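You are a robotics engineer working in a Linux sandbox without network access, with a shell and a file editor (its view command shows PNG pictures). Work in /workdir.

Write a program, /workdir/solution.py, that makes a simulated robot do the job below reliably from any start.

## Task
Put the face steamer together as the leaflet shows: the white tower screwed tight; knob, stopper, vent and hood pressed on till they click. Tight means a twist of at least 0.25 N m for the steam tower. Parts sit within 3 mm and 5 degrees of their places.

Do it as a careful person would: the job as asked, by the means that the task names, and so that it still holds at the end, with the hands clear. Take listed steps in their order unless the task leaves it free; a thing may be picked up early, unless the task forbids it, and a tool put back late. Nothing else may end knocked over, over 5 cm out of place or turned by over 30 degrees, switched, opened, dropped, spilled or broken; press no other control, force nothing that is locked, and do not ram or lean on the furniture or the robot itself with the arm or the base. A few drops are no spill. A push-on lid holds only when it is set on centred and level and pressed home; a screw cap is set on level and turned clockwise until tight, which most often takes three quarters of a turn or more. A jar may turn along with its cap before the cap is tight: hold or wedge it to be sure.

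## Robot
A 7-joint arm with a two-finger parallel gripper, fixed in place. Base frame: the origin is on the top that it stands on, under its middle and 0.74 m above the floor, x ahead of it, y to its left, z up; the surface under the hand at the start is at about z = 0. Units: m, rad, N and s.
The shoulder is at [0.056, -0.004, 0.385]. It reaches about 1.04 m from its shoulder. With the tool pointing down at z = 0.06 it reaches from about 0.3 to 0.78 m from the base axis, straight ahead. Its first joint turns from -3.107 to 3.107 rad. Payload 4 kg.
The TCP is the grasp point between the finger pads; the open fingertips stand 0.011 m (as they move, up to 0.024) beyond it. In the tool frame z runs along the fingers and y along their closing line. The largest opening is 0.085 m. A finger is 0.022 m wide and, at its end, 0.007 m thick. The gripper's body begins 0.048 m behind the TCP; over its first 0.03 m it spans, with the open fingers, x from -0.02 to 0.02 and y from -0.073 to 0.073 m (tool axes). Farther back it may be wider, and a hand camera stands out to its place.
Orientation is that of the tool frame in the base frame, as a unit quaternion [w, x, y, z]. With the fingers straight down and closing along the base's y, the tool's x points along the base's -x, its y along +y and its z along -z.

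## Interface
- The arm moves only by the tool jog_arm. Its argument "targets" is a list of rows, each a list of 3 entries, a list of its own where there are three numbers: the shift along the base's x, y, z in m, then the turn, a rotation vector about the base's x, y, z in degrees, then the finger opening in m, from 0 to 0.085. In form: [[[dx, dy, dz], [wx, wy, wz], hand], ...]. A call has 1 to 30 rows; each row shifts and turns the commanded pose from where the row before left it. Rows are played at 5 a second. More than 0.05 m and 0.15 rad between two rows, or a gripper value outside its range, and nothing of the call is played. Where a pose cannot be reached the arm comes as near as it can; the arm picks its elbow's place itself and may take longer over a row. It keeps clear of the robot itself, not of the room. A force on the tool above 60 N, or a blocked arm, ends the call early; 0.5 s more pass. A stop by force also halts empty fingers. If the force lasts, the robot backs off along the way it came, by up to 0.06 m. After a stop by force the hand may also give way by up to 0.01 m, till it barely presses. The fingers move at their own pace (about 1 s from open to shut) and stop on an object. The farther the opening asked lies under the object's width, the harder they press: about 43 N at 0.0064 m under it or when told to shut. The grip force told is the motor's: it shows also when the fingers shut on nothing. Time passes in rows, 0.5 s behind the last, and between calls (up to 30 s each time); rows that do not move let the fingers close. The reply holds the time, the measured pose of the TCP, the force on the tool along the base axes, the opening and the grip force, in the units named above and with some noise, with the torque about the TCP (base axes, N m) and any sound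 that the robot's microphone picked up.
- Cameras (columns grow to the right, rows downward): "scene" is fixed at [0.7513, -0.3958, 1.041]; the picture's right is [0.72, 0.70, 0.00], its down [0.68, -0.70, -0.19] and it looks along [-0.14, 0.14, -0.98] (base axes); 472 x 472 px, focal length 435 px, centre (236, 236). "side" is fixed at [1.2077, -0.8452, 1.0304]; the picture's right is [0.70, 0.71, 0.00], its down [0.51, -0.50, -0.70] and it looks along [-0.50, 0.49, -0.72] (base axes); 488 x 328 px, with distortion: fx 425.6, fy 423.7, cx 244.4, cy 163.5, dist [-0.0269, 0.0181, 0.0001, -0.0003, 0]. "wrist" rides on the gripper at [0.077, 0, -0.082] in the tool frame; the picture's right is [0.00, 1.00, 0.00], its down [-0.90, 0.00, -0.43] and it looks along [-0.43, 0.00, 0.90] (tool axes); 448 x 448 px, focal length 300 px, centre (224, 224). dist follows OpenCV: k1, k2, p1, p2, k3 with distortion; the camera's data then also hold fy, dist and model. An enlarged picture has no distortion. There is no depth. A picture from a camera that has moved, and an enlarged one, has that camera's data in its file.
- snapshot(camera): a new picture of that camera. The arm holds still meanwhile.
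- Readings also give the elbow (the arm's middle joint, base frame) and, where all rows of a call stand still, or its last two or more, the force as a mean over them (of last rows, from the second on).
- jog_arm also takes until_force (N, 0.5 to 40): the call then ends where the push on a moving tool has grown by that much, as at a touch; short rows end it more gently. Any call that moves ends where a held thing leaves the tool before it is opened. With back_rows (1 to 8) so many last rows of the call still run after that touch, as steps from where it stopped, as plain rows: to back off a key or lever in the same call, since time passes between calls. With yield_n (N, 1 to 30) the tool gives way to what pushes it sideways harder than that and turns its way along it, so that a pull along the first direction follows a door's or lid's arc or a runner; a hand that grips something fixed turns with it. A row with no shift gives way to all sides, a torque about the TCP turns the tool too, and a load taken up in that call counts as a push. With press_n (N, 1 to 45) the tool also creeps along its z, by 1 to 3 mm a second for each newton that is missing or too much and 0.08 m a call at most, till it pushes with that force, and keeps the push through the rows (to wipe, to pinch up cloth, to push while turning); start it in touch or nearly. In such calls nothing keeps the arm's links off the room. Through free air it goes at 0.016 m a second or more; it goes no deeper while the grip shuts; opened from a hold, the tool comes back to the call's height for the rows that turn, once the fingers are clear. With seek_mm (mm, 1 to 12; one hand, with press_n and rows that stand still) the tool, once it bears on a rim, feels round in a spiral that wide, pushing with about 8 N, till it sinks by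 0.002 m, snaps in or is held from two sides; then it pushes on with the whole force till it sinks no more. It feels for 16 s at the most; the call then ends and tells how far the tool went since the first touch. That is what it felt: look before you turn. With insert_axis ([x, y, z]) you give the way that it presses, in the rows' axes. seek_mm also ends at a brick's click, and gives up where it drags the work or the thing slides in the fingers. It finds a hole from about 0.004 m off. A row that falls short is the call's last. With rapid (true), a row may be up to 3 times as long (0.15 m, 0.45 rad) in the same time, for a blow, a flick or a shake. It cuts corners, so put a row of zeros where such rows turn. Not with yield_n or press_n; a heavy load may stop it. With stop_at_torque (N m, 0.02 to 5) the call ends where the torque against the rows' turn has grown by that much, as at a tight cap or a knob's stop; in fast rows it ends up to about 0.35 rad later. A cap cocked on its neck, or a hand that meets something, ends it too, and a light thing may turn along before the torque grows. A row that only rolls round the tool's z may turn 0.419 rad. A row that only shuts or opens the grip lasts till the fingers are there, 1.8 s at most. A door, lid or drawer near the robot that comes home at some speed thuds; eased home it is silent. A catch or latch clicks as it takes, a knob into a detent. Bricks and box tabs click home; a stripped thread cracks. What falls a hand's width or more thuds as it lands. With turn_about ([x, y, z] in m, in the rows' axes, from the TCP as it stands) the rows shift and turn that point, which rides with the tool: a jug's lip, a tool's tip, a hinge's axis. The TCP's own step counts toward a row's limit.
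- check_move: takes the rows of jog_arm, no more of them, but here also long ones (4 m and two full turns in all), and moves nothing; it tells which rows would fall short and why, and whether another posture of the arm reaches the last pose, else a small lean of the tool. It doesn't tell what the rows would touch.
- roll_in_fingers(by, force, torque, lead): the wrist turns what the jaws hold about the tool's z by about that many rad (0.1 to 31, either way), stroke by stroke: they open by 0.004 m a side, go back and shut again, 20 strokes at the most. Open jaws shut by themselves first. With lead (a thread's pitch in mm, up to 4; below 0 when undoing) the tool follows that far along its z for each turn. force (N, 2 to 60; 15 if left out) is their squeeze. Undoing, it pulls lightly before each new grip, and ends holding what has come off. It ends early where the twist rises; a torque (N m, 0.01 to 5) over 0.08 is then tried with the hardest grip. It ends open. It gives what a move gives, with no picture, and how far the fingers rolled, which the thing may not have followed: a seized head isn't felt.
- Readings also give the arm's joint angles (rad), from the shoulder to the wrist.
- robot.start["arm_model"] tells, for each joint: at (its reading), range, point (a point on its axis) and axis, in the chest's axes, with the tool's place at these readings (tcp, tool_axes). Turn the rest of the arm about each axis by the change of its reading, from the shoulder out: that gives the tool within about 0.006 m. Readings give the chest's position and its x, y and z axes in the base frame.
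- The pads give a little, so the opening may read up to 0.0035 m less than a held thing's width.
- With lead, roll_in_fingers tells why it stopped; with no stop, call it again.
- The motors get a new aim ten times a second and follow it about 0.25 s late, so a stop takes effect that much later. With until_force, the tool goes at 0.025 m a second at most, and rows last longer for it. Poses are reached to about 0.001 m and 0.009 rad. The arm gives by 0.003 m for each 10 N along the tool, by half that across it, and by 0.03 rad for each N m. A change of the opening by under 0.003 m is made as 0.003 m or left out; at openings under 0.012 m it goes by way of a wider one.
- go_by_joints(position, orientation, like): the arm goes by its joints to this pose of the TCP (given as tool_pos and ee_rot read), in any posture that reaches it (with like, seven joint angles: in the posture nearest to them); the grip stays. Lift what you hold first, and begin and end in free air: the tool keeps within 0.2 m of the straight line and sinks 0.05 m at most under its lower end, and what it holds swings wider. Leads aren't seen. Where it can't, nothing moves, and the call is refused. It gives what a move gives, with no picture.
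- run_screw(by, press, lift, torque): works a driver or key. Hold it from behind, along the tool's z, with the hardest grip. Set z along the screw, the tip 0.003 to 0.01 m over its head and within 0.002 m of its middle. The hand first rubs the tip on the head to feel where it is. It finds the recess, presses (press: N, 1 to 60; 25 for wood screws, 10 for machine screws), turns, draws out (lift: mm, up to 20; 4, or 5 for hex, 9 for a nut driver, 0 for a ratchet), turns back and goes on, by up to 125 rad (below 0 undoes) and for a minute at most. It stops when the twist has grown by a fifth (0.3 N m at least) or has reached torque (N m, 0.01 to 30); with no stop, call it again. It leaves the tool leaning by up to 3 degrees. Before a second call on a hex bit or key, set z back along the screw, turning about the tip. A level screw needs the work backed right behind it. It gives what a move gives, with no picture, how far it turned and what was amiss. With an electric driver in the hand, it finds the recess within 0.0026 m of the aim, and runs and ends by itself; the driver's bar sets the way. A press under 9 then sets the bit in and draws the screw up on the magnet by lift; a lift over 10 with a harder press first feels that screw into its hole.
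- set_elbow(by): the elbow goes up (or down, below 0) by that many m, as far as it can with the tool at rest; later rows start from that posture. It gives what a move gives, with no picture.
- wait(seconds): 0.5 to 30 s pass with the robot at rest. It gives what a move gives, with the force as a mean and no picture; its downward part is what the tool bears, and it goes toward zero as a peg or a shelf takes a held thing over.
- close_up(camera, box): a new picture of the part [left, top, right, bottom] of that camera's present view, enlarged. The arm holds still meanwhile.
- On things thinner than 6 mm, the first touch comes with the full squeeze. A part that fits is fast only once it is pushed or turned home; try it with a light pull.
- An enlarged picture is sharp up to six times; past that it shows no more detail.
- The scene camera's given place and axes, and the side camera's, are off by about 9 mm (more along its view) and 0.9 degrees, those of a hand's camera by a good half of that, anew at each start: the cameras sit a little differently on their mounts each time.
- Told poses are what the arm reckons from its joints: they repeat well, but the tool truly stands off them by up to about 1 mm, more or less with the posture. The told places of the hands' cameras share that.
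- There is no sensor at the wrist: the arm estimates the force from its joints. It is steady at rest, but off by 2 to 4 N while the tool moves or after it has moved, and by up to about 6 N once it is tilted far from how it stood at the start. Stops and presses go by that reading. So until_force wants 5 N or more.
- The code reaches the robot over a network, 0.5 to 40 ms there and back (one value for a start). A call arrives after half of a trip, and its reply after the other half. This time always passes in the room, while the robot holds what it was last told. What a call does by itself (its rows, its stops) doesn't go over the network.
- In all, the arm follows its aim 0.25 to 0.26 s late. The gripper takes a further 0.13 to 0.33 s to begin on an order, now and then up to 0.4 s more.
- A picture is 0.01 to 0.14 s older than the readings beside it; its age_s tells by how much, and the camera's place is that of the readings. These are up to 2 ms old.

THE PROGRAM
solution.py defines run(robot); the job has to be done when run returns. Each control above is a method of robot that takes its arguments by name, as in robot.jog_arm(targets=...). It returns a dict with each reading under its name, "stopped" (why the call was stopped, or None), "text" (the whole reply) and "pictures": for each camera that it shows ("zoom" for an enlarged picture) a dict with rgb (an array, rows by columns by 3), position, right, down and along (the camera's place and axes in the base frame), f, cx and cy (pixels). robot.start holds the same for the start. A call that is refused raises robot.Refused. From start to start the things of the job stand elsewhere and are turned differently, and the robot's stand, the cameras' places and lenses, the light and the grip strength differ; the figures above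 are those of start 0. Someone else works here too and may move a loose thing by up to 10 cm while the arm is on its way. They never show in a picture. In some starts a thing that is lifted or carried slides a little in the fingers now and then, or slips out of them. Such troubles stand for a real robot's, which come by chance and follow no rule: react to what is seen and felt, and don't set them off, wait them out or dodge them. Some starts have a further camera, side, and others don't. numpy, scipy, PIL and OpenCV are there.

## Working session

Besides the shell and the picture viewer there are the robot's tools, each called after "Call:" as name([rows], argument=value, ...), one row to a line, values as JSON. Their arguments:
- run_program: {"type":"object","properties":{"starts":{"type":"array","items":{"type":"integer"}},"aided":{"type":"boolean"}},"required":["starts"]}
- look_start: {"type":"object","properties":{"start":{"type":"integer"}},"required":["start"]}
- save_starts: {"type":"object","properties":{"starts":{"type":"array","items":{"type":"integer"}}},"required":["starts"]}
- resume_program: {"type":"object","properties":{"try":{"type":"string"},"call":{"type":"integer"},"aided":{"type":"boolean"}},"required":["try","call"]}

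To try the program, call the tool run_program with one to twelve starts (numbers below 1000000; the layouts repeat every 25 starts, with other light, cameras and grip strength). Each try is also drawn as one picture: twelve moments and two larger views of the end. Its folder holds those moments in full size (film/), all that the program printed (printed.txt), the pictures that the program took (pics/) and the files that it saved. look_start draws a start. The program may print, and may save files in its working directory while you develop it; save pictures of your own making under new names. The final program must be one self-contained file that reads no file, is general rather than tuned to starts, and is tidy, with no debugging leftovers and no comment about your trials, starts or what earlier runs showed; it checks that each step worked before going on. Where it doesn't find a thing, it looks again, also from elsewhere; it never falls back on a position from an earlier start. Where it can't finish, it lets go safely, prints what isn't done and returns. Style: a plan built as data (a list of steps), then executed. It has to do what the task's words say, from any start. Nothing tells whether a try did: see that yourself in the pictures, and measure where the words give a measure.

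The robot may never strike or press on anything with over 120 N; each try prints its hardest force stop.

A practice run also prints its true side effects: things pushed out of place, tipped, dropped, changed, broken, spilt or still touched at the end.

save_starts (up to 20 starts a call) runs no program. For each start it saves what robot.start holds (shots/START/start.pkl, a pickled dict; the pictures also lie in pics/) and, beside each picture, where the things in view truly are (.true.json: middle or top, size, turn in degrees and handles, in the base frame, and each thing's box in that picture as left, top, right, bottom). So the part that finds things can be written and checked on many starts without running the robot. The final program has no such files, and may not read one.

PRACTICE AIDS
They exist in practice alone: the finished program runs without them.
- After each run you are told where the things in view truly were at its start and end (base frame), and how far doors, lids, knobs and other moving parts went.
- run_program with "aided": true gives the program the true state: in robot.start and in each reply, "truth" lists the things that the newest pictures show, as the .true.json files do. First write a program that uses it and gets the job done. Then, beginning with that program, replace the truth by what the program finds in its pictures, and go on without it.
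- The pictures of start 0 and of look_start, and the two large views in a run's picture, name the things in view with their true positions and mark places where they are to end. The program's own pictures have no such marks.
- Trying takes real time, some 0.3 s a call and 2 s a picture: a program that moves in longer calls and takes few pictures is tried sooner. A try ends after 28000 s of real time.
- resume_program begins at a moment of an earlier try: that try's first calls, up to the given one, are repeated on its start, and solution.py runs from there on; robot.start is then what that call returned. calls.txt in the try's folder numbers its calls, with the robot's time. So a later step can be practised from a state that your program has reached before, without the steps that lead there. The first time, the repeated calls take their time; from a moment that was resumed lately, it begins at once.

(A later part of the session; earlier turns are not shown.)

```bash
cd /workdir; wc -l w/src/*; cat w/src/1_geometry.py w/src/2_shapes.py
```

```text
  186 w/src/1_geometry.py
  254 w/src/2_shapes.py
  206 w/src/3_vision.py
  135 w/src/3b_detect.py
  157 w/src/4_arm.py
  170 w/src/5_cell.py
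  198 w/src/6_survey.py
  510 w/src/7_job.py
 1816 total
"""Put the face steamer together as its leaflet shows.

The things are found by matching models of their shapes to the edges and colours in the pictures.
Grasps and paths are chosen against those models, and PLAN lists the leaflet's steps.
Lengths are in metres, except in the tables of shapes, which are in millimetres.
"""
import contextlib
import heapq
import itertools
import re
from collections import namedtuple
from functools import cached_property, lru_cache

import cv2
import numpy as np
from scipy.spatial.transform import Rotation

MM = 0.001
DEG = np.pi / 180
UP = np.array([0.0, 0.0, 1.0])


class Setback(Exception):
    """Something did not work as planned; the step may be tried again."""


# ------------------------------------------------------------------------------------- geometry

def norm(v):
    return np.linalg.norm(v, axis=-1)


def unit(v):
    return v / np.maximum(norm(v), 1e-12)[..., None]


def wrap(angle):
    return (angle + np.pi) % (2 * np.pi) - np.pi


def turn(vector):
    return Rotation.from_rotvec(vector).as_matrix()


def turn_between(R_from, R_to):
    return Rotation.from_matrix(R_to @ R_from.T).as_rotvec()


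def about_z(angle):
    c, s = np.cos(angle), np.sin(angle)
    return np.array([[c, -s, 0], [s, c, 0], [0, 0, 1]])


def about_y(angle):
    c, s = np.cos(angle), np.sin(angle)
    return np.array([[c, 0, s], [0, 1, 0], [-s, 0, c]])


def swing_to(axis):
    """The shortest turn, as a rotation vector, that takes the z axis to this one."""
    side = np.cross(UP, axis)
    return unit(side) * np.arctan2(norm(side), axis[2])


class Pose(namedtuple("Pose", "p R")):
    """A place and an orientation."""

    def out(self, points):
        return points @ self.R.T + self.p

    def into(self, points):
        return (points - self.p) @ self.R

    def times(self, other):
        return Pose(self.out(other.p), self.R @ other.R)

    def inverse(self):
        return Pose(-self.p @ self.R, self.R.T)

    def shifted(self, shift):
        return Pose(self.p + shift, self.R)

    def turned(self, vector, centre):
        R = turn(vector)
        return Pose(centre + R @ (self.p - centre), R @ self.R)


def sample(image, u, v):
    """The image's interpolated values at columns u and rows v."""
    shape, count = u.shape + image.shape[2:], u.size
    if count == 0:
        return np.zeros(shape, np.float32)
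    width = min(count, 4096)
    maps = [np.resize(a.astype(np.float32), (-(-count // width), width)) for a in (u, v)]
    values = cv2.remap(image, *maps, cv2.INTER_LINEAR, borderMode=cv2.BORDER_REPLICATE)
    return values.reshape((-1,) + image.shape[2:])[:count].reshape(shape)


def box_distance(points, centre, half):
    over = np.abs(points - centre) - half
    return norm(np.maximum(over, 0)) + np.minimum(over.max(-1), 0)


def level_grid(half_x, half_y, step):
    """Rows of points at z = 0 round the origin."""
    x, y = np.meshgrid(*(np.arange(-round(half / step), round(half / step) + 1) * step
                         for half in (half_x, half_y)))
    return np.stack([x, y, 0 * x], -1)


def box_surface(counts):
    """Points on the box from -1 to 1, so many along each axis."""
    grid = np.array(list(itertools.product(*(np.linspace(-1, 1, count) for count in counts))))
    return grid[np.abs(grid).max(1) == 1]


def line_points(a, b, step):
    """Points along a straight edge, and its direction at each."""
    count = max(1, int(norm(b - a) / step))
    share = (np.arange(count)[:, None] + 0.5) / count
    return a + (b - a) * share, np.tile(unit(b - a), (count, 1))


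def ring_points(radius, height, step):
    """Points round a level circle, and its direction at each."""
    angle = np.linspace(0, 2 * np.pi, max(8, int(2 * np.pi * radius / step)), endpoint=False)
    c, s = np.cos(angle), np.sin(angle)
    return np.stack([radius * c, radius * s, 0 * c + height], 1), np.stack([-s, c, 0 * c], 1)


def joined(pieces):
    return tuple(np.vstack(column) for column in zip(*pieces))


class Lathe:
    """A round shape: a (radius, height) profile, listed anticlockwise, and lines painted on it."""

    CELL = 0.00025
    RIM = 0.004

    def __init__(self, profile, lines=()):
        start = np.array(profile, float) * MM
        end = np.roll(start, -1, 0)
        normal = unit(end - start)[:, ::-1] * [1, -1]
        sharp = ((normal * np.roll(normal, 1, 0)).sum(1) < 0.9) & (start[:, 0] > 0)
        self.rings = np.vstack([start[sharp], np.reshape(lines, (-1, 2)) * MM])
        self.walls = [wall for wall in zip(start, end, normal) if wall[0][0] + wall[1][0] > 0]
        self.radius, self.height = start.max(0)
        self.centre = UP * self.height / 2
        self.size = np.hypot(self.radius, self.height / 2)
        self.field = self.distance_field()
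        rings = [ring_points(*a + (b - a) * t, 0.005)[0] for a, b, _ in self.walls
                 for t in np.arange(0, 1, 0.005 / norm(b - a))]
        self.skin = np.vstack(rings)

    def distance_field(self):
        r, z = np.meshgrid(np.arange(0, self.radius + self.RIM, self.CELL),
                           np.arange(-self.RIM, self.height + self.RIM, self.CELL))
        grid = np.stack([r, z], -1)
        distance, inside = np.ones(r.shape), np.zeros(r.shape, bool)
        for a, b, _ in self.walls:
            share = np.clip((grid - a) @ (b - a) / norm(b - a) ** 2, 0, 1)
            distance = np.minimum(distance, norm(grid - a - share[..., None] * (b - a)))
            if a[1] != b[1]:
                crossing = a[0] + (z - a[1]) / (b[1] - a[1]) * (b[0] - a[0])
                inside ^= ((a[1] > z) != (b[1] > z)) & (r < crossing)
        return np.where(inside, -distance, distance).astype(np.float32)

    def distance(self, points):
        u = np.hypot(points[..., 0], points[..., 1]) / self.CELL
        v = (points[..., 2] + self.RIM) / self.CELL
        near_u, near_v = np.minimum(u, self.field.shape[1] - 1), np.clip(v, 0, len(self.field) - 1)
        return sample(self.field, near_u, near_v) + np.hypot(u - near_u, v - near_v) * self.CELL

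    def outline(self, eye, step):
        """Points and directions of the edges that can show to an eye at this place."""
        pieces = [ring_points(r, z, step) for r, z in self.rings]
        away, side = max(np.hypot(eye[0], eye[1]), 1e-6), np.arctan2(eye[1], eye[0])
        for a, b, normal in self.walls:
            if normal[0] > 0.05 and norm(b - a) > step:
                cosine = (a[0] - normal[1] * (eye[2] - a[1]) / normal[0]) / away
                for sign in (-1, 1) if abs(cosine) < 1 else ():
                    plane = np.array([about_z(side + sign * np.arccos(cosine))[:, 0], UP])
                    pieces.append(line_points(a @ plane, b @ plane, step))
        return joined(pieces)


# ------------------------------------------------------------------------------------- the things

class SteamerBase:
    """A rounded box with the tank's well, the boiler's neck, the knob's shaft and the fitted parts."""

    NECK = np.array([-42, 8, 52]) * MM
    SHAFT = np.array([8, -37, 52]) * MM
    WELL = np.array([50, 12, 28]) * MM
    ROUNDING = 0.0063
    MIDDLE = np.array([0, 0, 26.7]) * MM
    CORE = np.array([92.2, 56.2, 25.3]) * MM - ROUNDING
    centre, radius = MIDDLE, 0.108

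    def __init__(self):
        self.fittings = {
            "neck": (self.NECK, Lathe([(16.4, 0), (21.2, 0), (21.2, 18.5), (19.7, 20), (17.9, 20),
                                       (16.4, 18.5)])),
            "shaft": (self.SHAFT, Lathe([(0, 0), (11.3, 0), (11.3, 0.9), (10.7, 1.5), (3, 1.5),
                                         (3, 9.5), (2.2, 10.3), (0, 10.3)]))}
        self.hollows = [
            (self.WELL, Lathe([(0, 0), (25.6, 0), (25.6, 22.5), (27.1, 24), (27.1, 27), (0, 27)])),
            (self.NECK - UP * 0.024, Lathe([(0, 0), (16.4, 0), (16.4, 27), (0, 27)]))]
        self.skin = self.MIDDLE + (self.CORE + self.ROUNDING) * box_surface((9, 6, 3))

    @property
    def height(self):
        return self.top_at(self.NECK)

    @property
    def size(self):
        return max(0.11, np.hypot(0.095, self.height - self.MIDDLE[2]))

    def top_at(self, seat):
        """How high the base, with what is fitted to it, stands at a seat."""
        return max([self.NECK[2]] + [place[2] + fitting.height for place, fitting in self.fittings.values()
                                     if np.allclose(place[:2], seat[:2])])

    def distance(self, points):
        distance = box_distance(points, self.MIDDLE, self.CORE) - self.ROUNDING
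        for place, hollow in self.hollows:
            distance = np.maximum(distance, -hollow.distance(points - place))
        for place, fitting in self.fittings.values():
            distance = np.minimum(distance, fitting.distance(points - place))
        return distance

    def outline(self, eye, step):
        pieces = []
        for place, fitting in self.fittings.values():
            points, directions = fitting.outline(eye - place, step)
            pieces.append((points + place, directions))
        for radius, height in self.hollows[0][1].rings[:3]:
            points, directions = ring_points(radius, height, step)
            pieces.append((points + self.WELL, directions))
        axes = np.eye(3)
        for i, a, b, sign in itertools.product(range(3), (-1, 1), (-1, 1), (-1, 1)):
            u, v, along = axes[i - 1] * a, axes[i - 2] * b, axes[i] * self.CORE
            middle = self.MIDDLE + (u + v) * self.CORE
            sight = (eye - middle) * (1 - axes[i])
            sine = min(1, self.ROUNDING / norm(sight))
            normal = unit(sight) * sine + sign * np.cross(axes[i], unit(sight)) * np.sqrt(1 - sine ** 2)
            if normal @ u >= 0 and normal @ v >= 0:
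                middle = middle + normal * self.ROUNDING
                pieces.append(line_points(middle - along, middle + along, step))
        return joined(pieces)


class Leaflet:
    """A card on a folded stand. It faces -y, and the wall is behind it."""

    FOOT = np.array([0, -0.0965, 0])
    FACE = np.array([[0.21, 0, 0], unit(np.array([0, 0.186, 0.265])) * 0.297])
    MARGIN = 0.005
    centre, size, radius, height = UP * 0.133, 0.27, 0.23, 0.265

    def __init__(self):
        self.corners = self.on_face(np.array([(-1, 0), (1, 0), (1, 1), (-1, 1)]))
        self.skin = np.vstack([self.corners, self.corners * [1, -1, 0]])

    def on_face(self, shares):
        """Points on the card, from -1 to 1 across it and from 0 to 1 up it."""
        return self.FOOT + shares @ self.FACE

    def distance(self, points):
        x, y, z = np.moveaxis(points, -1, 0)
        front = (points - self.FOOT) @ unit(np.cross(*self.FACE))
        card = np.max([np.abs(x) - self.FACE[0, 0], front, z - self.height, self.FOOT[1] - y], 0)
        return np.minimum(card, 0.01 - self.FOOT[1] - y) - self.MARGIN

    def outline(self, eye, step):
        return joined([line_points(a, b, step) for a, b in zip(self.corners, np.roll(self.corners, 1, 0))])


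SHAPES = {
    "base": SteamerBase(),
    "leaflet": Leaflet(),
    "knob": Lathe([(0, 9), (3.2, 9), (3.2, 0), (12.6, 0), (12.6, 15.9), (0, 15.9)],
                  [(6.7, 15.9), (7.9, 15.9)]),
    "filter": Lathe([(0, 0), (15.3, 0), (16, 0.7), (16, 33.3), (6, 33.3), (6, 56.8), (4.8, 58),
                     (0, 58)], [(16, 29.9)]),
    "seal": Lathe([(21.5, 0.9), (22.4, 0), (26.3, 0), (27.1, 0.8), (27.1, 7.2), (26.3, 8),
                   (22.4, 8), (21.5, 7.1)]),
    "tower": Lathe([(22.3, 0), (26.8, 0), (26.8, 62), (22, 62), (22, 74), (18.2, 74), (17, 72.8),
                    (17, 56), (22.3, 56)], [(26.8, 16.4)]),
    "cup": Lathe([(0, 0), (15.8, 0), (16.4, 0.6), (16.4, 22.2), (20.1, 22.2), (20.1, 29.9),
                  (14.5, 29.9), (13.2, 28.6), (13.2, 4), (0, 4)]),
    "wick": Lathe([(0, 0), (11.4, 0), (12.6, 1.2), (12.6, 34.8), (11.4, 36), (0, 36)]),
    "tank": Lathe([(0, 0), (24, 0), (25.2, 1.2), (25.2, 73.3), (21.6, 80.5), (13.2, 83.3),
                   (13.2, 92), (10.8, 92), (10.8, 60), (0, 60)]),
    "stopper": Lathe([(0, 0), (9.8, 0), (10.6, 0.8), (10.6, 9), (15, 9), (15, 18.5), (13.6, 19.9),
                      (0, 19.9)]),
    "vent": Lathe([(22.4, 0), (29, 0), (29, 3), (25.4, 3), (25.4, 34), (24.4, 35), (0, 35), (0, 32),
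                   (22.4, 32)]),
    "hood": Lathe([(26, 0), (29.2, 0), (29.2, 13.8), (53.2, 54), (53.2, 65.1), (52.3, 66),
                   (50.2, 66), (50.2, 53.8), (26, 13.8)]),
}

# How a part is held: its width between the pads, the band of heights that they may bear on, how far
# down the fingertips may go when it is to be fitted, the pads' distance from its axis, and by how
# much the jaws close under its width to hold it and open over its width to let it go.
Hold = namedtuple("Hold", "width low high fitting offset squeeze play")
HOLDS = {name: Hold(*np.array(values) * MM) for name, values in {
    "knob": (25.6, 2.5, 16, 3, 0, 8, 10),
    "filter": (12, 35, 58, 45, 0, 8, 10),
    "seal": (7.9, 2, 8, 3.5, 22.8, 8, 5),
    "tower": (53.6, 28, 62, 32, 0, 8, 12),
    "cup": (40, 14, 30, 23.5, 0, 8, 10),
    "wick": (25, 10, 34, 27.5, 0, 5, 10),
    "tank": (50.4, 42, 73, 48, 0, 8, 10),
    "stopper": (30, 5, 18, 10.5, 0, 8, 10),
    "vent": (50.6, 7, 33, 10, 0, 8, 12),
    "hood": (4, 55, 66, 55, 51.3, 8, 10),
}.items()}


class Thing:
    """A shape at a pose."""

    def __init__(self, name, pose):
        self.name, self.shape, self.pose = name, SHAPES[name], pose

    @property
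    def centre(self):
        return self.pose.out(self.shape.centre)

    @property
    def tilt(self):
        return np.arccos(np.clip(self.pose.R[2, 2], -1, 1))

    @property
    def skin(self):
        return self.pose.out(self.shape.skin)

    def distance(self, points):
        return self.shape.distance(self.pose.into(points))


# ------------------------------------------------------------------------------------- the robot

SHOULDER = np.array([0.06, 0.0, 0.385])
UPPER_ARM, FOREARM, WRIST_TO_TCP = 0.4208, 0.3143, 0.3095
WRIST_RANGE = (0.256, 0.722)
HEADROOM = 0.575  # the wrist stays this low, because lamps hang over the table
STAND = (np.array([-0.09, 0.0, 0.0]), np.array([0.215, 0.125, 0.1]))
CAMERA = Pose(np.array([0.077, 0.0, -0.082]),
              np.column_stack([[0, 1, 0], unit(np.array([-0.903, 0, -0.43])),
                               unit(np.array([-0.43, 0, 0.903]))]))
FINGERS_DOWN = np.diag([1.0, -1.0, -1.0])
OPEN = 0.085


def fingertip(gap):
    """How far the fingertips stand beyond the TCP."""
    return np.interp(gap / MM, (0, 12, 25, 40, 55, 70, 85),
                     (23.9, 24.1, 23.7, 22.3, 19.8, 16.2, 10.8)) * MM


@lru_cache(None)
def hand_boxes(gap_mm):
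    """The hand as boxes (centre, half size) in the tool frame; the first four are the fingers."""
    y, z = gap_mm / 2, fingertip(gap_mm * MM) / MM
    paired = [(11, y, y + 7, z - 38, z), (7.5, y + 7, y + 14, z - 46, z - 6),
              (18, y + 1, y + 14, z - 50, z - 38), (14, y + 14, y + 32, z - 60, z - 41)]
    spans = [((-x, x), sorted((s * y0, s * y1)), (z0, z1))
             for x, y0, y1, z0, z1 in paired for s in (-1, 1)]
    spans += [((-20, 20), (-70, 70), (-96, -48)), ((-38, 38), (-38, 38), (-160, -97)),
              ((36, 97), (-16, 16), (-120, -80)), ((-56, -32), (-18, 18), (-121, -81)),
              ((30, 78), (-50, 50), (-172, -133)), ((-42, 42), (-42, 42), (-350, -160))]
    spans = np.array(spans) * MM
    return list(zip(spans.mean(2), (spans[..., 1] - spans[..., 0]) / 2))


@lru_cache(None)
def hand_skin(gap_mm):
    """Points on the hand's surface, and for each whether it lies on a finger."""
    points, on_finger = [], []
    for index, (centre, half) in enumerate(hand_boxes(gap_mm)):
        step = 0.008 if index < 4 else 0.014 if index < 9 else 0.025
        points.append(centre + half * box_surface(np.ceil(2 * half / step).astype(int) + 1))
        on_finger += [index < 4] * len(points[-1])
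    return np.vstack(points), np.array(on_finger)


def bearing(point):
    """The direction of a point as seen from the arm's first joint."""
    return np.arctan2(point[1] - SHOULDER[1], point[0] - SHOULDER[0])


def tool_axes(heading, lean=0.0):
    """The tool with its camera on the side of this heading and the fingers leaning that way."""
    return about_z(heading) @ about_y(-lean) @ FINGERS_DOWN


def posture(tool):
    """The joint angles that reach this pose with the elbow up, or None."""
    wrist = tool.p - WRIST_TO_TCP * tool.R[:, 2] - SHOULDER
    span = norm(wrist)
    if not WRIST_RANGE[0] <= span <= WRIST_RANGE[1] or wrist[2] + SHOULDER[2] > HEADROOM:
        return None
    first = np.arctan2(wrist[1], wrist[0])
    elbow = np.arccos((span ** 2 - UPPER_ARM ** 2 - FOREARM ** 2) / (2 * UPPER_ARM * FOREARM))
    second = (np.arctan2(norm(wrist[:2]), wrist[2])
              - np.arctan2(FOREARM * np.sin(elbow), UPPER_ARM + FOREARM * np.cos(elbow)))
    rest = (about_z(first) @ about_y(second + elbow)).T @ tool.R @ about_z(np.pi)
    roll = np.arctan(rest[1, 2] / (rest[0, 2] + 1e-9)) if norm(rest[:2, 2]) > 0.02 else 0.0
    rest = about_z(-roll) @ rest
    bend = np.arctan2(rest[0, 2], rest[2, 2])
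    twist = -np.arctan2(rest[1, 0], rest[1, 1])
    if abs(bend) > 1.92 or abs(twist) > 2.75:
        return None
    return np.array([first, second, 0, elbow, -roll, bend, twist])


def to_polar(tool):
    """A pose as bearing, radius, height, lean (two numbers) and twist, which blend well on a path."""
    side = bearing(tool.p)
    R = about_z(-side) @ tool.R @ FINGERS_DOWN
    lean = swing_to(R[:, 2])
    twist = turn(-lean) @ R
    return np.array([side, norm((tool.p - SHOULDER)[:2]), tool.p[2], lean[0], lean[1],
                     np.arctan2(twist[1, 0], twist[0, 0])])


def from_polar(polar):
    """The pose for these polar numbers, drawn in or pushed out as far as the arm's reach demands."""
    side, radius, height, lean_x, lean_y, twist = polar
    R = turn([lean_x, lean_y, 0]) @ about_z(twist) @ FINGERS_DOWN
    back = WRIST_TO_TCP * R[:, 2]
    across = back[1] ** 2 + (height - back[2] - SHOULDER[2]) ** 2
    near, far = (back[0] + np.sqrt(max(span ** 2 - across, 0.1 ** 2))
                 for span in (WRIST_RANGE[0] + 1e-5, WRIST_RANGE[1] - 1e-5))
    place = about_z(side) @ [np.clip(radius, near, far), 0, height] + SHOULDER * [1, 1, 0]
    return Pose(place, about_z(side) @ R)
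```

```bash
cd /workdir; cat w/src/4_arm.py w/src/5_cell.py
```

```text
# ------------------------------------------------------------------------------------- the arm

def blend(start, end, step=0.04, angle=0.13):
    """Poses along the straight line from one pose to another, without the first."""
    shift, spin = end.p - start.p, turn_between(start.R, end.R)
    count = int(max(norm(shift) / step, norm(spin) / angle)) + 1
    return [Pose(start.p + shift * t, turn(spin * t) @ start.R) for t in np.arange(1, count + 1) / count]


def sweep(start, end):
    """Poses from one set of polar numbers to another, each a row's length at most from the last."""
    shares = np.linspace(0, 1, 13)
    poses = [from_polar(start + (end - start) * t) for t in shares]
    rows = np.cumsum([0] + [1e-6 + max(norm(b.p - a.p) / 0.036, norm(turn_between(a.R, b.R)) / 0.12)
                            for a, b in zip(poses, poses[1:])])
    marks = np.linspace(0, rows[-1], int(rows[-1]) + 2)[1:]
    return [from_polar(start + (end - start) * t) for t in np.interp(marks, rows, shares)]


class Arm:
    """The robot's controls. `aim` is the commanded pose, `tool` the measured one."""

    def __init__(self, robot):
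        self.robot, self.reading = robot, robot.start
        self.aim, self.grip = self.tool, min(OPEN, self.gap)
        self.mounts = {"wrist": np.zeros(6), "scene": np.zeros(6)}
        self.lenses = {name: robot.start["pictures"][name] for name in self.mounts}
        self.clicked = False

    @property
    def tool(self):
        w, x, y, z = self.reading["ee_rot"]
        return Pose(np.array(self.reading["tool_pos"]), Rotation.from_quat([x, y, z, w]).as_matrix())

    @property
    def gap(self):
        return self.reading["finger_gap"]

    @property
    def force(self):
        return np.array(self.reading["contact_force"])

    @property
    def grip_force(self):
        return self.reading["grip_force"]

    @property
    def holding(self):
        return self.gap > 0.0012 and self.grip_force > 1.2

    def call(self, control, **arguments):
        try:
            self.reading = getattr(self.robot, control)(**arguments)
        except self.robot.Refused as refusal:
            self.aim = self.tool
            raise Setback(f"the robot refused a move ({refusal})") from refusal
        self.clicked |= bool(re.search(r"heard:.*(click|snap)", self.reading["text"]))

    def follow(self, poses, **options):
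        """Go through these poses; returns why the arm stopped early, or None."""
        poses = [pose for a, b in zip([self.aim] + poses, poses) for pose in blend(a, b, 0.049, 0.145)]
        for first in range(0, len(poses), 30):
            rows = []
            for pose in poses[first:first + 30]:
                rows.append([(pose.p - self.aim.p).tolist(),
                             (turn_between(self.aim.R, pose.R) / DEG).tolist(), float(self.grip)])
                self.aim = pose
            self.call("jog_arm", targets=rows, **options)
            if self.reading["stopped"] or "press_n" in options:
                self.aim = self.tool
                return self.reading["stopped"]
        return None

    def move(self, poses):
        """Go through these poses in free air."""
        goal, stopped = poses[-1], self.follow(poses)
        for _ in range(3):
            miss = norm(self.tool.p - goal.p) + 0.1 * norm(turn_between(self.tool.R, goal.R))
            if miss < 0.005 and not stopped:
                return
            if stopped or miss > 0.03 or norm(self.force) > 10 or "out of reach" in self.reading["text"]:
                break
            self.aim = self.tool
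            stopped = self.follow([goal])
        self.aim = self.tool
        raise Setback(f"the arm did not get where it should ({stopped or 'it fell short'})")

    def shift(self, shift, step=0.03):
        self.move(blend(self.aim, self.aim.shifted(shift), step))

    def trim(self, goal, within=0.0007):
        """Correct the aim till the measured pose is the goal."""
        for _ in range(5):
            shift, spin = goal.p - self.tool.p, turn_between(self.tool.R, goal.R)
            if norm(shift * [1, 1, 0.7]) < within and norm(spin) < 0.015 or norm(self.force) > 10:
                break
            spin *= norm(spin) > 0.012
            self.follow([Pose(self.aim.p + 0.7 * shift, turn(spin) @ self.aim.R)])

    def feel(self, shift, force=8.0, step=0.002):
        """Move slowly till the tool meets something; returns whether it did."""
        return bool(self.follow(blend(self.aim, self.aim.shifted(shift), step), until_force=force))

    def lower(self, goal):
        """Go straight to a pose near other things, and stop at any touch."""
        if self.follow(blend(self.aim, goal, 0.012), until_force=9):
            raise Setback("the hand met something on its way down")

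    def press(self, force, rows=6, **options):
        """Push straight down with this force."""
        return self.follow([self.aim] * rows, press_n=force, insert_axis=[0, 0, -1], **options)

    def set_grip(self, gap):
        self.grip = float(np.clip(gap, 0, OPEN))
        self.follow([self.aim])

    def close_on(self, width, squeeze):
        """Close the jaws and let them settle; returns whether they hold something of this width."""
        self.set_grip(width - squeeze)
        for _ in range(4):
            gap = self.gap
            if not self.follow([self.aim] * 2) and abs(self.gap - gap) < 0.0005:
                break
        return self.holding and -0.007 < self.gap - width < 0.003

    def raise_elbow(self):
        """Bring the elbow back up if it has drifted to one side, where a wall may be."""
        wrist = self.tool.p - WRIST_TO_TCP * self.tool.R[:, 2]
        if abs((self.reading["elbow"] - SHOULDER) @ about_z(bearing(wrist))[:, 1]) > 0.1:
            self.call("set_elbow", by=0.1)

    def bodies(self, camera):
        """The corners of the parts of the robot that may stand in this camera's view."""
        tool, cube, ball = self.tool, box_surface((2, 2, 2)), 0.085 * unit(box_surface((3, 3, 3)))
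        margin = 0.003 if camera == "wrist" else 0.015
        hand = [tool.out(centre + (half + margin) * cube)
                for centre, half in hand_boxes(round(self.gap / MM))]
        if camera == "wrist":
            return hand[:9]
        joints = [SHOULDER * [1, 1, 0], SHOULDER, self.reading["elbow"],
                  tool.p - WRIST_TO_TCP * tool.R[:, 2], tool.p - 0.05 * tool.R[:, 2]]
        return hand + [np.vstack([a + ball, b + ball]) for a, b in zip(joints, joints[1:])]

    def look(self, camera="wrist", at=None, size=None):
        """A new picture, if asked enlarged to show a ball of this size round that point."""
        mount, gap = self.mounts[camera], self.gap if camera == "wrist" else None
        if at is None:
            return View(self.robot.snapshot(camera=camera)["pictures"][camera], mount, gap)
        whole = View(self.lenses[camera], mount)
        if camera == "wrist":
            whole.told = self.tool.times(CAMERA)
        extent = np.array(whole.rgb.shape[1::-1])
        half = np.clip(size / whole.pixel_size(at), extent.min() / 12, extent.min() / 2)
        middle = np.clip(whole.project(at), half, extent - half)
        reply = self.robot.close_up(camera=camera, box=np.r_[middle - half, middle + half].tolist())
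        return View(reply["pictures"]["zoom"], mount, gap)


# ------------------------------------------------------------------------------------- planning

# A grasp is the tool's pose in a part's frame, with the jaws' gaps on the part and on the way to it.
Grasp = namedtuple("Grasp", "tool closed opened cost")
Reach = namedtuple("Reach", "cost part grasp tool rise")
FITTING_LEANS = (0, -5, 5, -10, 10, -18, 18, -30, 30)
ANY_LEANS = FITTING_LEANS + tuple(sign * lean for lean in (45, 60, 72, 90, 110, 135, 160)
                                  for sign in (1, -1))


def grasps(name, leans, fitting=False):
    """Ways to hold a part. Each may be turned round the part's axis."""
    hold = HOLDS[name]
    for lean, depth, side, extra in itertools.product(np.multiply(leans, DEG), (0.01, 0.004),
                                                      (1, -1) if hold.offset else (1,), (0.018, 0.01)):
        inset = 0.011 * abs(np.sin(lean)) + depth * abs(np.cos(lean))
        height = (hold.fitting if fitting else hold.low) + inset if np.cos(lean) > -0.01 else hold.high - inset
        if hold.low - 0.003 <= height <= hold.high + 0.003:
            R = tool_axes(0, lean)
            tool = Pose([0, side * hold.offset, height] - R[:, 2] * (fingertip(hold.width) - depth), R)
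            yield Grasp(tool, hold.width, hold.width + extra, 0.3 * (depth < 0.01) + 0.4 * (extra < 0.018))


def pushes(gap, height):
    """Ways to set the fingertips on a part at this height."""
    for lean in np.multiply(FITTING_LEANS, DEG):
        R = tool_axes(0, lean)
        yield Grasp(Pose(UP * height - R[:, 2] * fingertip(gap), R), gap, gap, 2 * abs(lean))


def spun(pose, angle):
    """A round part's pose, turned about its own axis."""
    return Pose(pose.p, pose.R @ about_z(angle))


def spins(pose):
    """The turns about a part's axis at which the jaws close level."""
    if abs(pose.R[2, 2]) > 0.95:
        return np.arange(0, 360, 15) * DEG
    return np.arctan2(pose.R[2, 1], pose.R[2, 0]) + np.array([0, np.pi])


def strain(tool):
    """How awkward a pose is for the arm; infinite where it is out of reach."""
    joints = posture(tool)
    if joints is None:
        return np.inf
    lean = np.arccos(-tool.R[2, 2].clip(-1, 1))
    sideways = abs(tool.R[:, 2] @ about_z(bearing(tool.p))[:, 1])
    stretch = max(0, 0.55 - joints[3], joints[3] - 2.35)
    return lean + 2 * sideways + 0.12 * joints[6] ** 2 + stretch


def viewpoint(target, heading, lean, distance):
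    """The tool pose whose camera looks at a point from this far."""
    R = tool_axes(bearing(target) + heading, lean)
    return Pose(target - R @ (CAMERA.R[:, 2] * distance + CAMERA.p), R)


class Cell:
    """What is known to stand where, and moves that keep clear of it."""

    def __init__(self, arm):
        self.arm, self.things = arm, {}
        self.held = self.in_hand = None

    def others(self, *names):
        return [thing for name, thing in self.things.items() if name not in names]

    def carried(self):
        """The part in the hand, at its present pose."""
        if self.held:
            self.held.pose = self.arm.tool.times(self.in_hand)
        return self.held

    def distance(self, points, ignore=(), table=True):
        """How far each point is from the table, the robot's foot and the things, up to 4 cm."""
        column = np.maximum(norm((points - SHOULDER)[:, :2]) - 0.06, points[:, 2] - 0.46)
        distance = np.minimum(np.minimum(column, box_distance(points, *STAND)), 0.04)
        for thing in self.others(*ignore):
            near = (norm(points - thing.centre) < thing.shape.size + 0.04) | (thing.name == "leaflet")
            if near.any():
                distance[near] = np.minimum(distance[near], thing.distance(points[near]))
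        return np.minimum(distance, points[:, 2]) if table else distance

    def room(self, tool, gap, ignore=(), over=None):
        """The room to spare round the hand and the forearm; fingers right over `over` don't count."""
        joints = posture(tool)
        if joints is None:
            return -1.0
        points, on_finger = hand_skin(round(gap / MM))
        points = tool.out(points)
        hand = self.distance(points, ignore) - np.where(on_finger, 0.001, 0.006)
        if over is not None and over.tilt < 0.3:
            hand = hand[norm((points - over.pose.p)[:, :2]) > (over.shape.radius + 0.004) * (points[:, 2] > 0.02)]
        elbow = SHOULDER + about_z(joints[0]) @ about_y(joints[1]) @ UP * UPPER_ARM
        forearm = np.linspace(tool.p - WRIST_TO_TCP * tool.R[:, 2], elbow, 8)
        shell = (forearm[:, None] + 0.05 * np.vstack([np.eye(3), -np.eye(3)])).reshape(-1, 3)
        return min(hand.min(), self.distance(shell).min() - 0.01)

    def reaches(self, parts, holds, placing=False):
        """Ways to bring the hand down to any of these parts, or to set one there; cheapest first."""
        ways = [(part, grasp, spun(part.pose, angle).times(grasp.tool))
                for part in parts for grasp in holds for angle in spins(part.pose)]
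        waiting = sorted((strain(tool) + grasp.cost, index) for index, (_, grasp, tool) in enumerate(ways))
        ready = []
        for cost, index in waiting + [(np.inf, None)]:
            while ready and ready[0][0] <= cost:
                yield heapq.heappop(ready)[2]
            if cost == np.inf:
                return
            part, grasp, tool = ways[index]
            lowest = tool.out(hand_skin(round(grasp.closed / MM))[0])[:, 2].min()
            rise = 0.03 if placing else max(0.035, part.skin[:, 2].max() + 0.015 - lowest)
            ignore, over = ((part.name,), part) if placing else ((), None)
            room = self.room(tool, grasp.closed, (part.name,), over)
            for lift in np.linspace(0, rise, 4):
                if room >= 0:
                    room = min(room, self.room(tool.shifted(UP * lift), grasp.opened, ignore, over))
            if room >= 0:
                cost += 200 * max(0, 0.005 - room)
                heapq.heappush(ready, (cost, index, Reach(cost, part, grasp, tool, rise)))

    def best_reach(self, parts, holds, placing=False):
        return next(self.reaches(parts, list(holds), placing), None)

    def room_in_transit(self, tool):
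        ignore = [self.held.name] if self.held else []
        room = self.room(tool, max(self.arm.gap, self.arm.grip), ignore)
        if self.held:
            skin = tool.times(self.in_hand).out(self.held.shape.skin[::3])
            room = min(room, self.distance(skin, ignore).min())
        return room

    def above_all(self, tool):
        """This pose, raised till the hand and its load would pass over anything on the table."""
        points = hand_skin(round(min(self.arm.gap, self.arm.grip) / MM))[0]
        if self.held:
            points = np.vstack([points, self.in_hand.out(self.held.shape.skin)])
        tallest = max(SHAPES["tank"].height, SHAPES["base"].height)
        polar = to_polar(tool)
        polar[2] += max(0, tallest + 0.015 - tool.out(points)[:, 2].min())
        return from_polar(polar)

    def route(self, goal):
        """Poses that lead up, round and down to the goal, clear of everything; or None."""
        start, end = to_polar(self.arm.aim), to_polar(goal)
        ends = min(0, self.room_in_transit(self.arm.aim), self.room_in_transit(goal)) - 0.001
        lowest = [to_polar(self.above_all(tool)) for tool in (self.arm.aim, goal)]
        for wanted, radius, height in itertools.product((0.02, 0.008), (None, 0.4, 0.3, 0.55),
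                                                        np.arange(0.12, 0.4, 0.03)):
            first, last = (np.r_[polar[:2], max(polar[2], height), polar[3:]] for polar in lowest)
            detour = [np.r_[polar[0], radius, polar[2:]] for polar in (first, last) if radius]
            corners = [start, first] + detour + [last, end]
            legs = [sweep(a, b) for a, b in zip(corners, corners[1:])]
            across = (pose for leg in legs[1:-1] for pose in leg[:-1])
            if (all(self.room_in_transit(pose) >= wanted for pose in across)
                    and all(self.room_in_transit(pose) >= ends for leg in legs for pose in leg)):
                return [pose for leg in legs for pose in leg]
        return None

    def travel(self, goal):
        poses = self.route(goal)
        if poses is None:
            raise Setback("there is no clear way for the arm")
        for first in range(0, len(poses), 12):
            self.arm.move(poses[first:first + 12])
            self.arm.raise_elbow()
```

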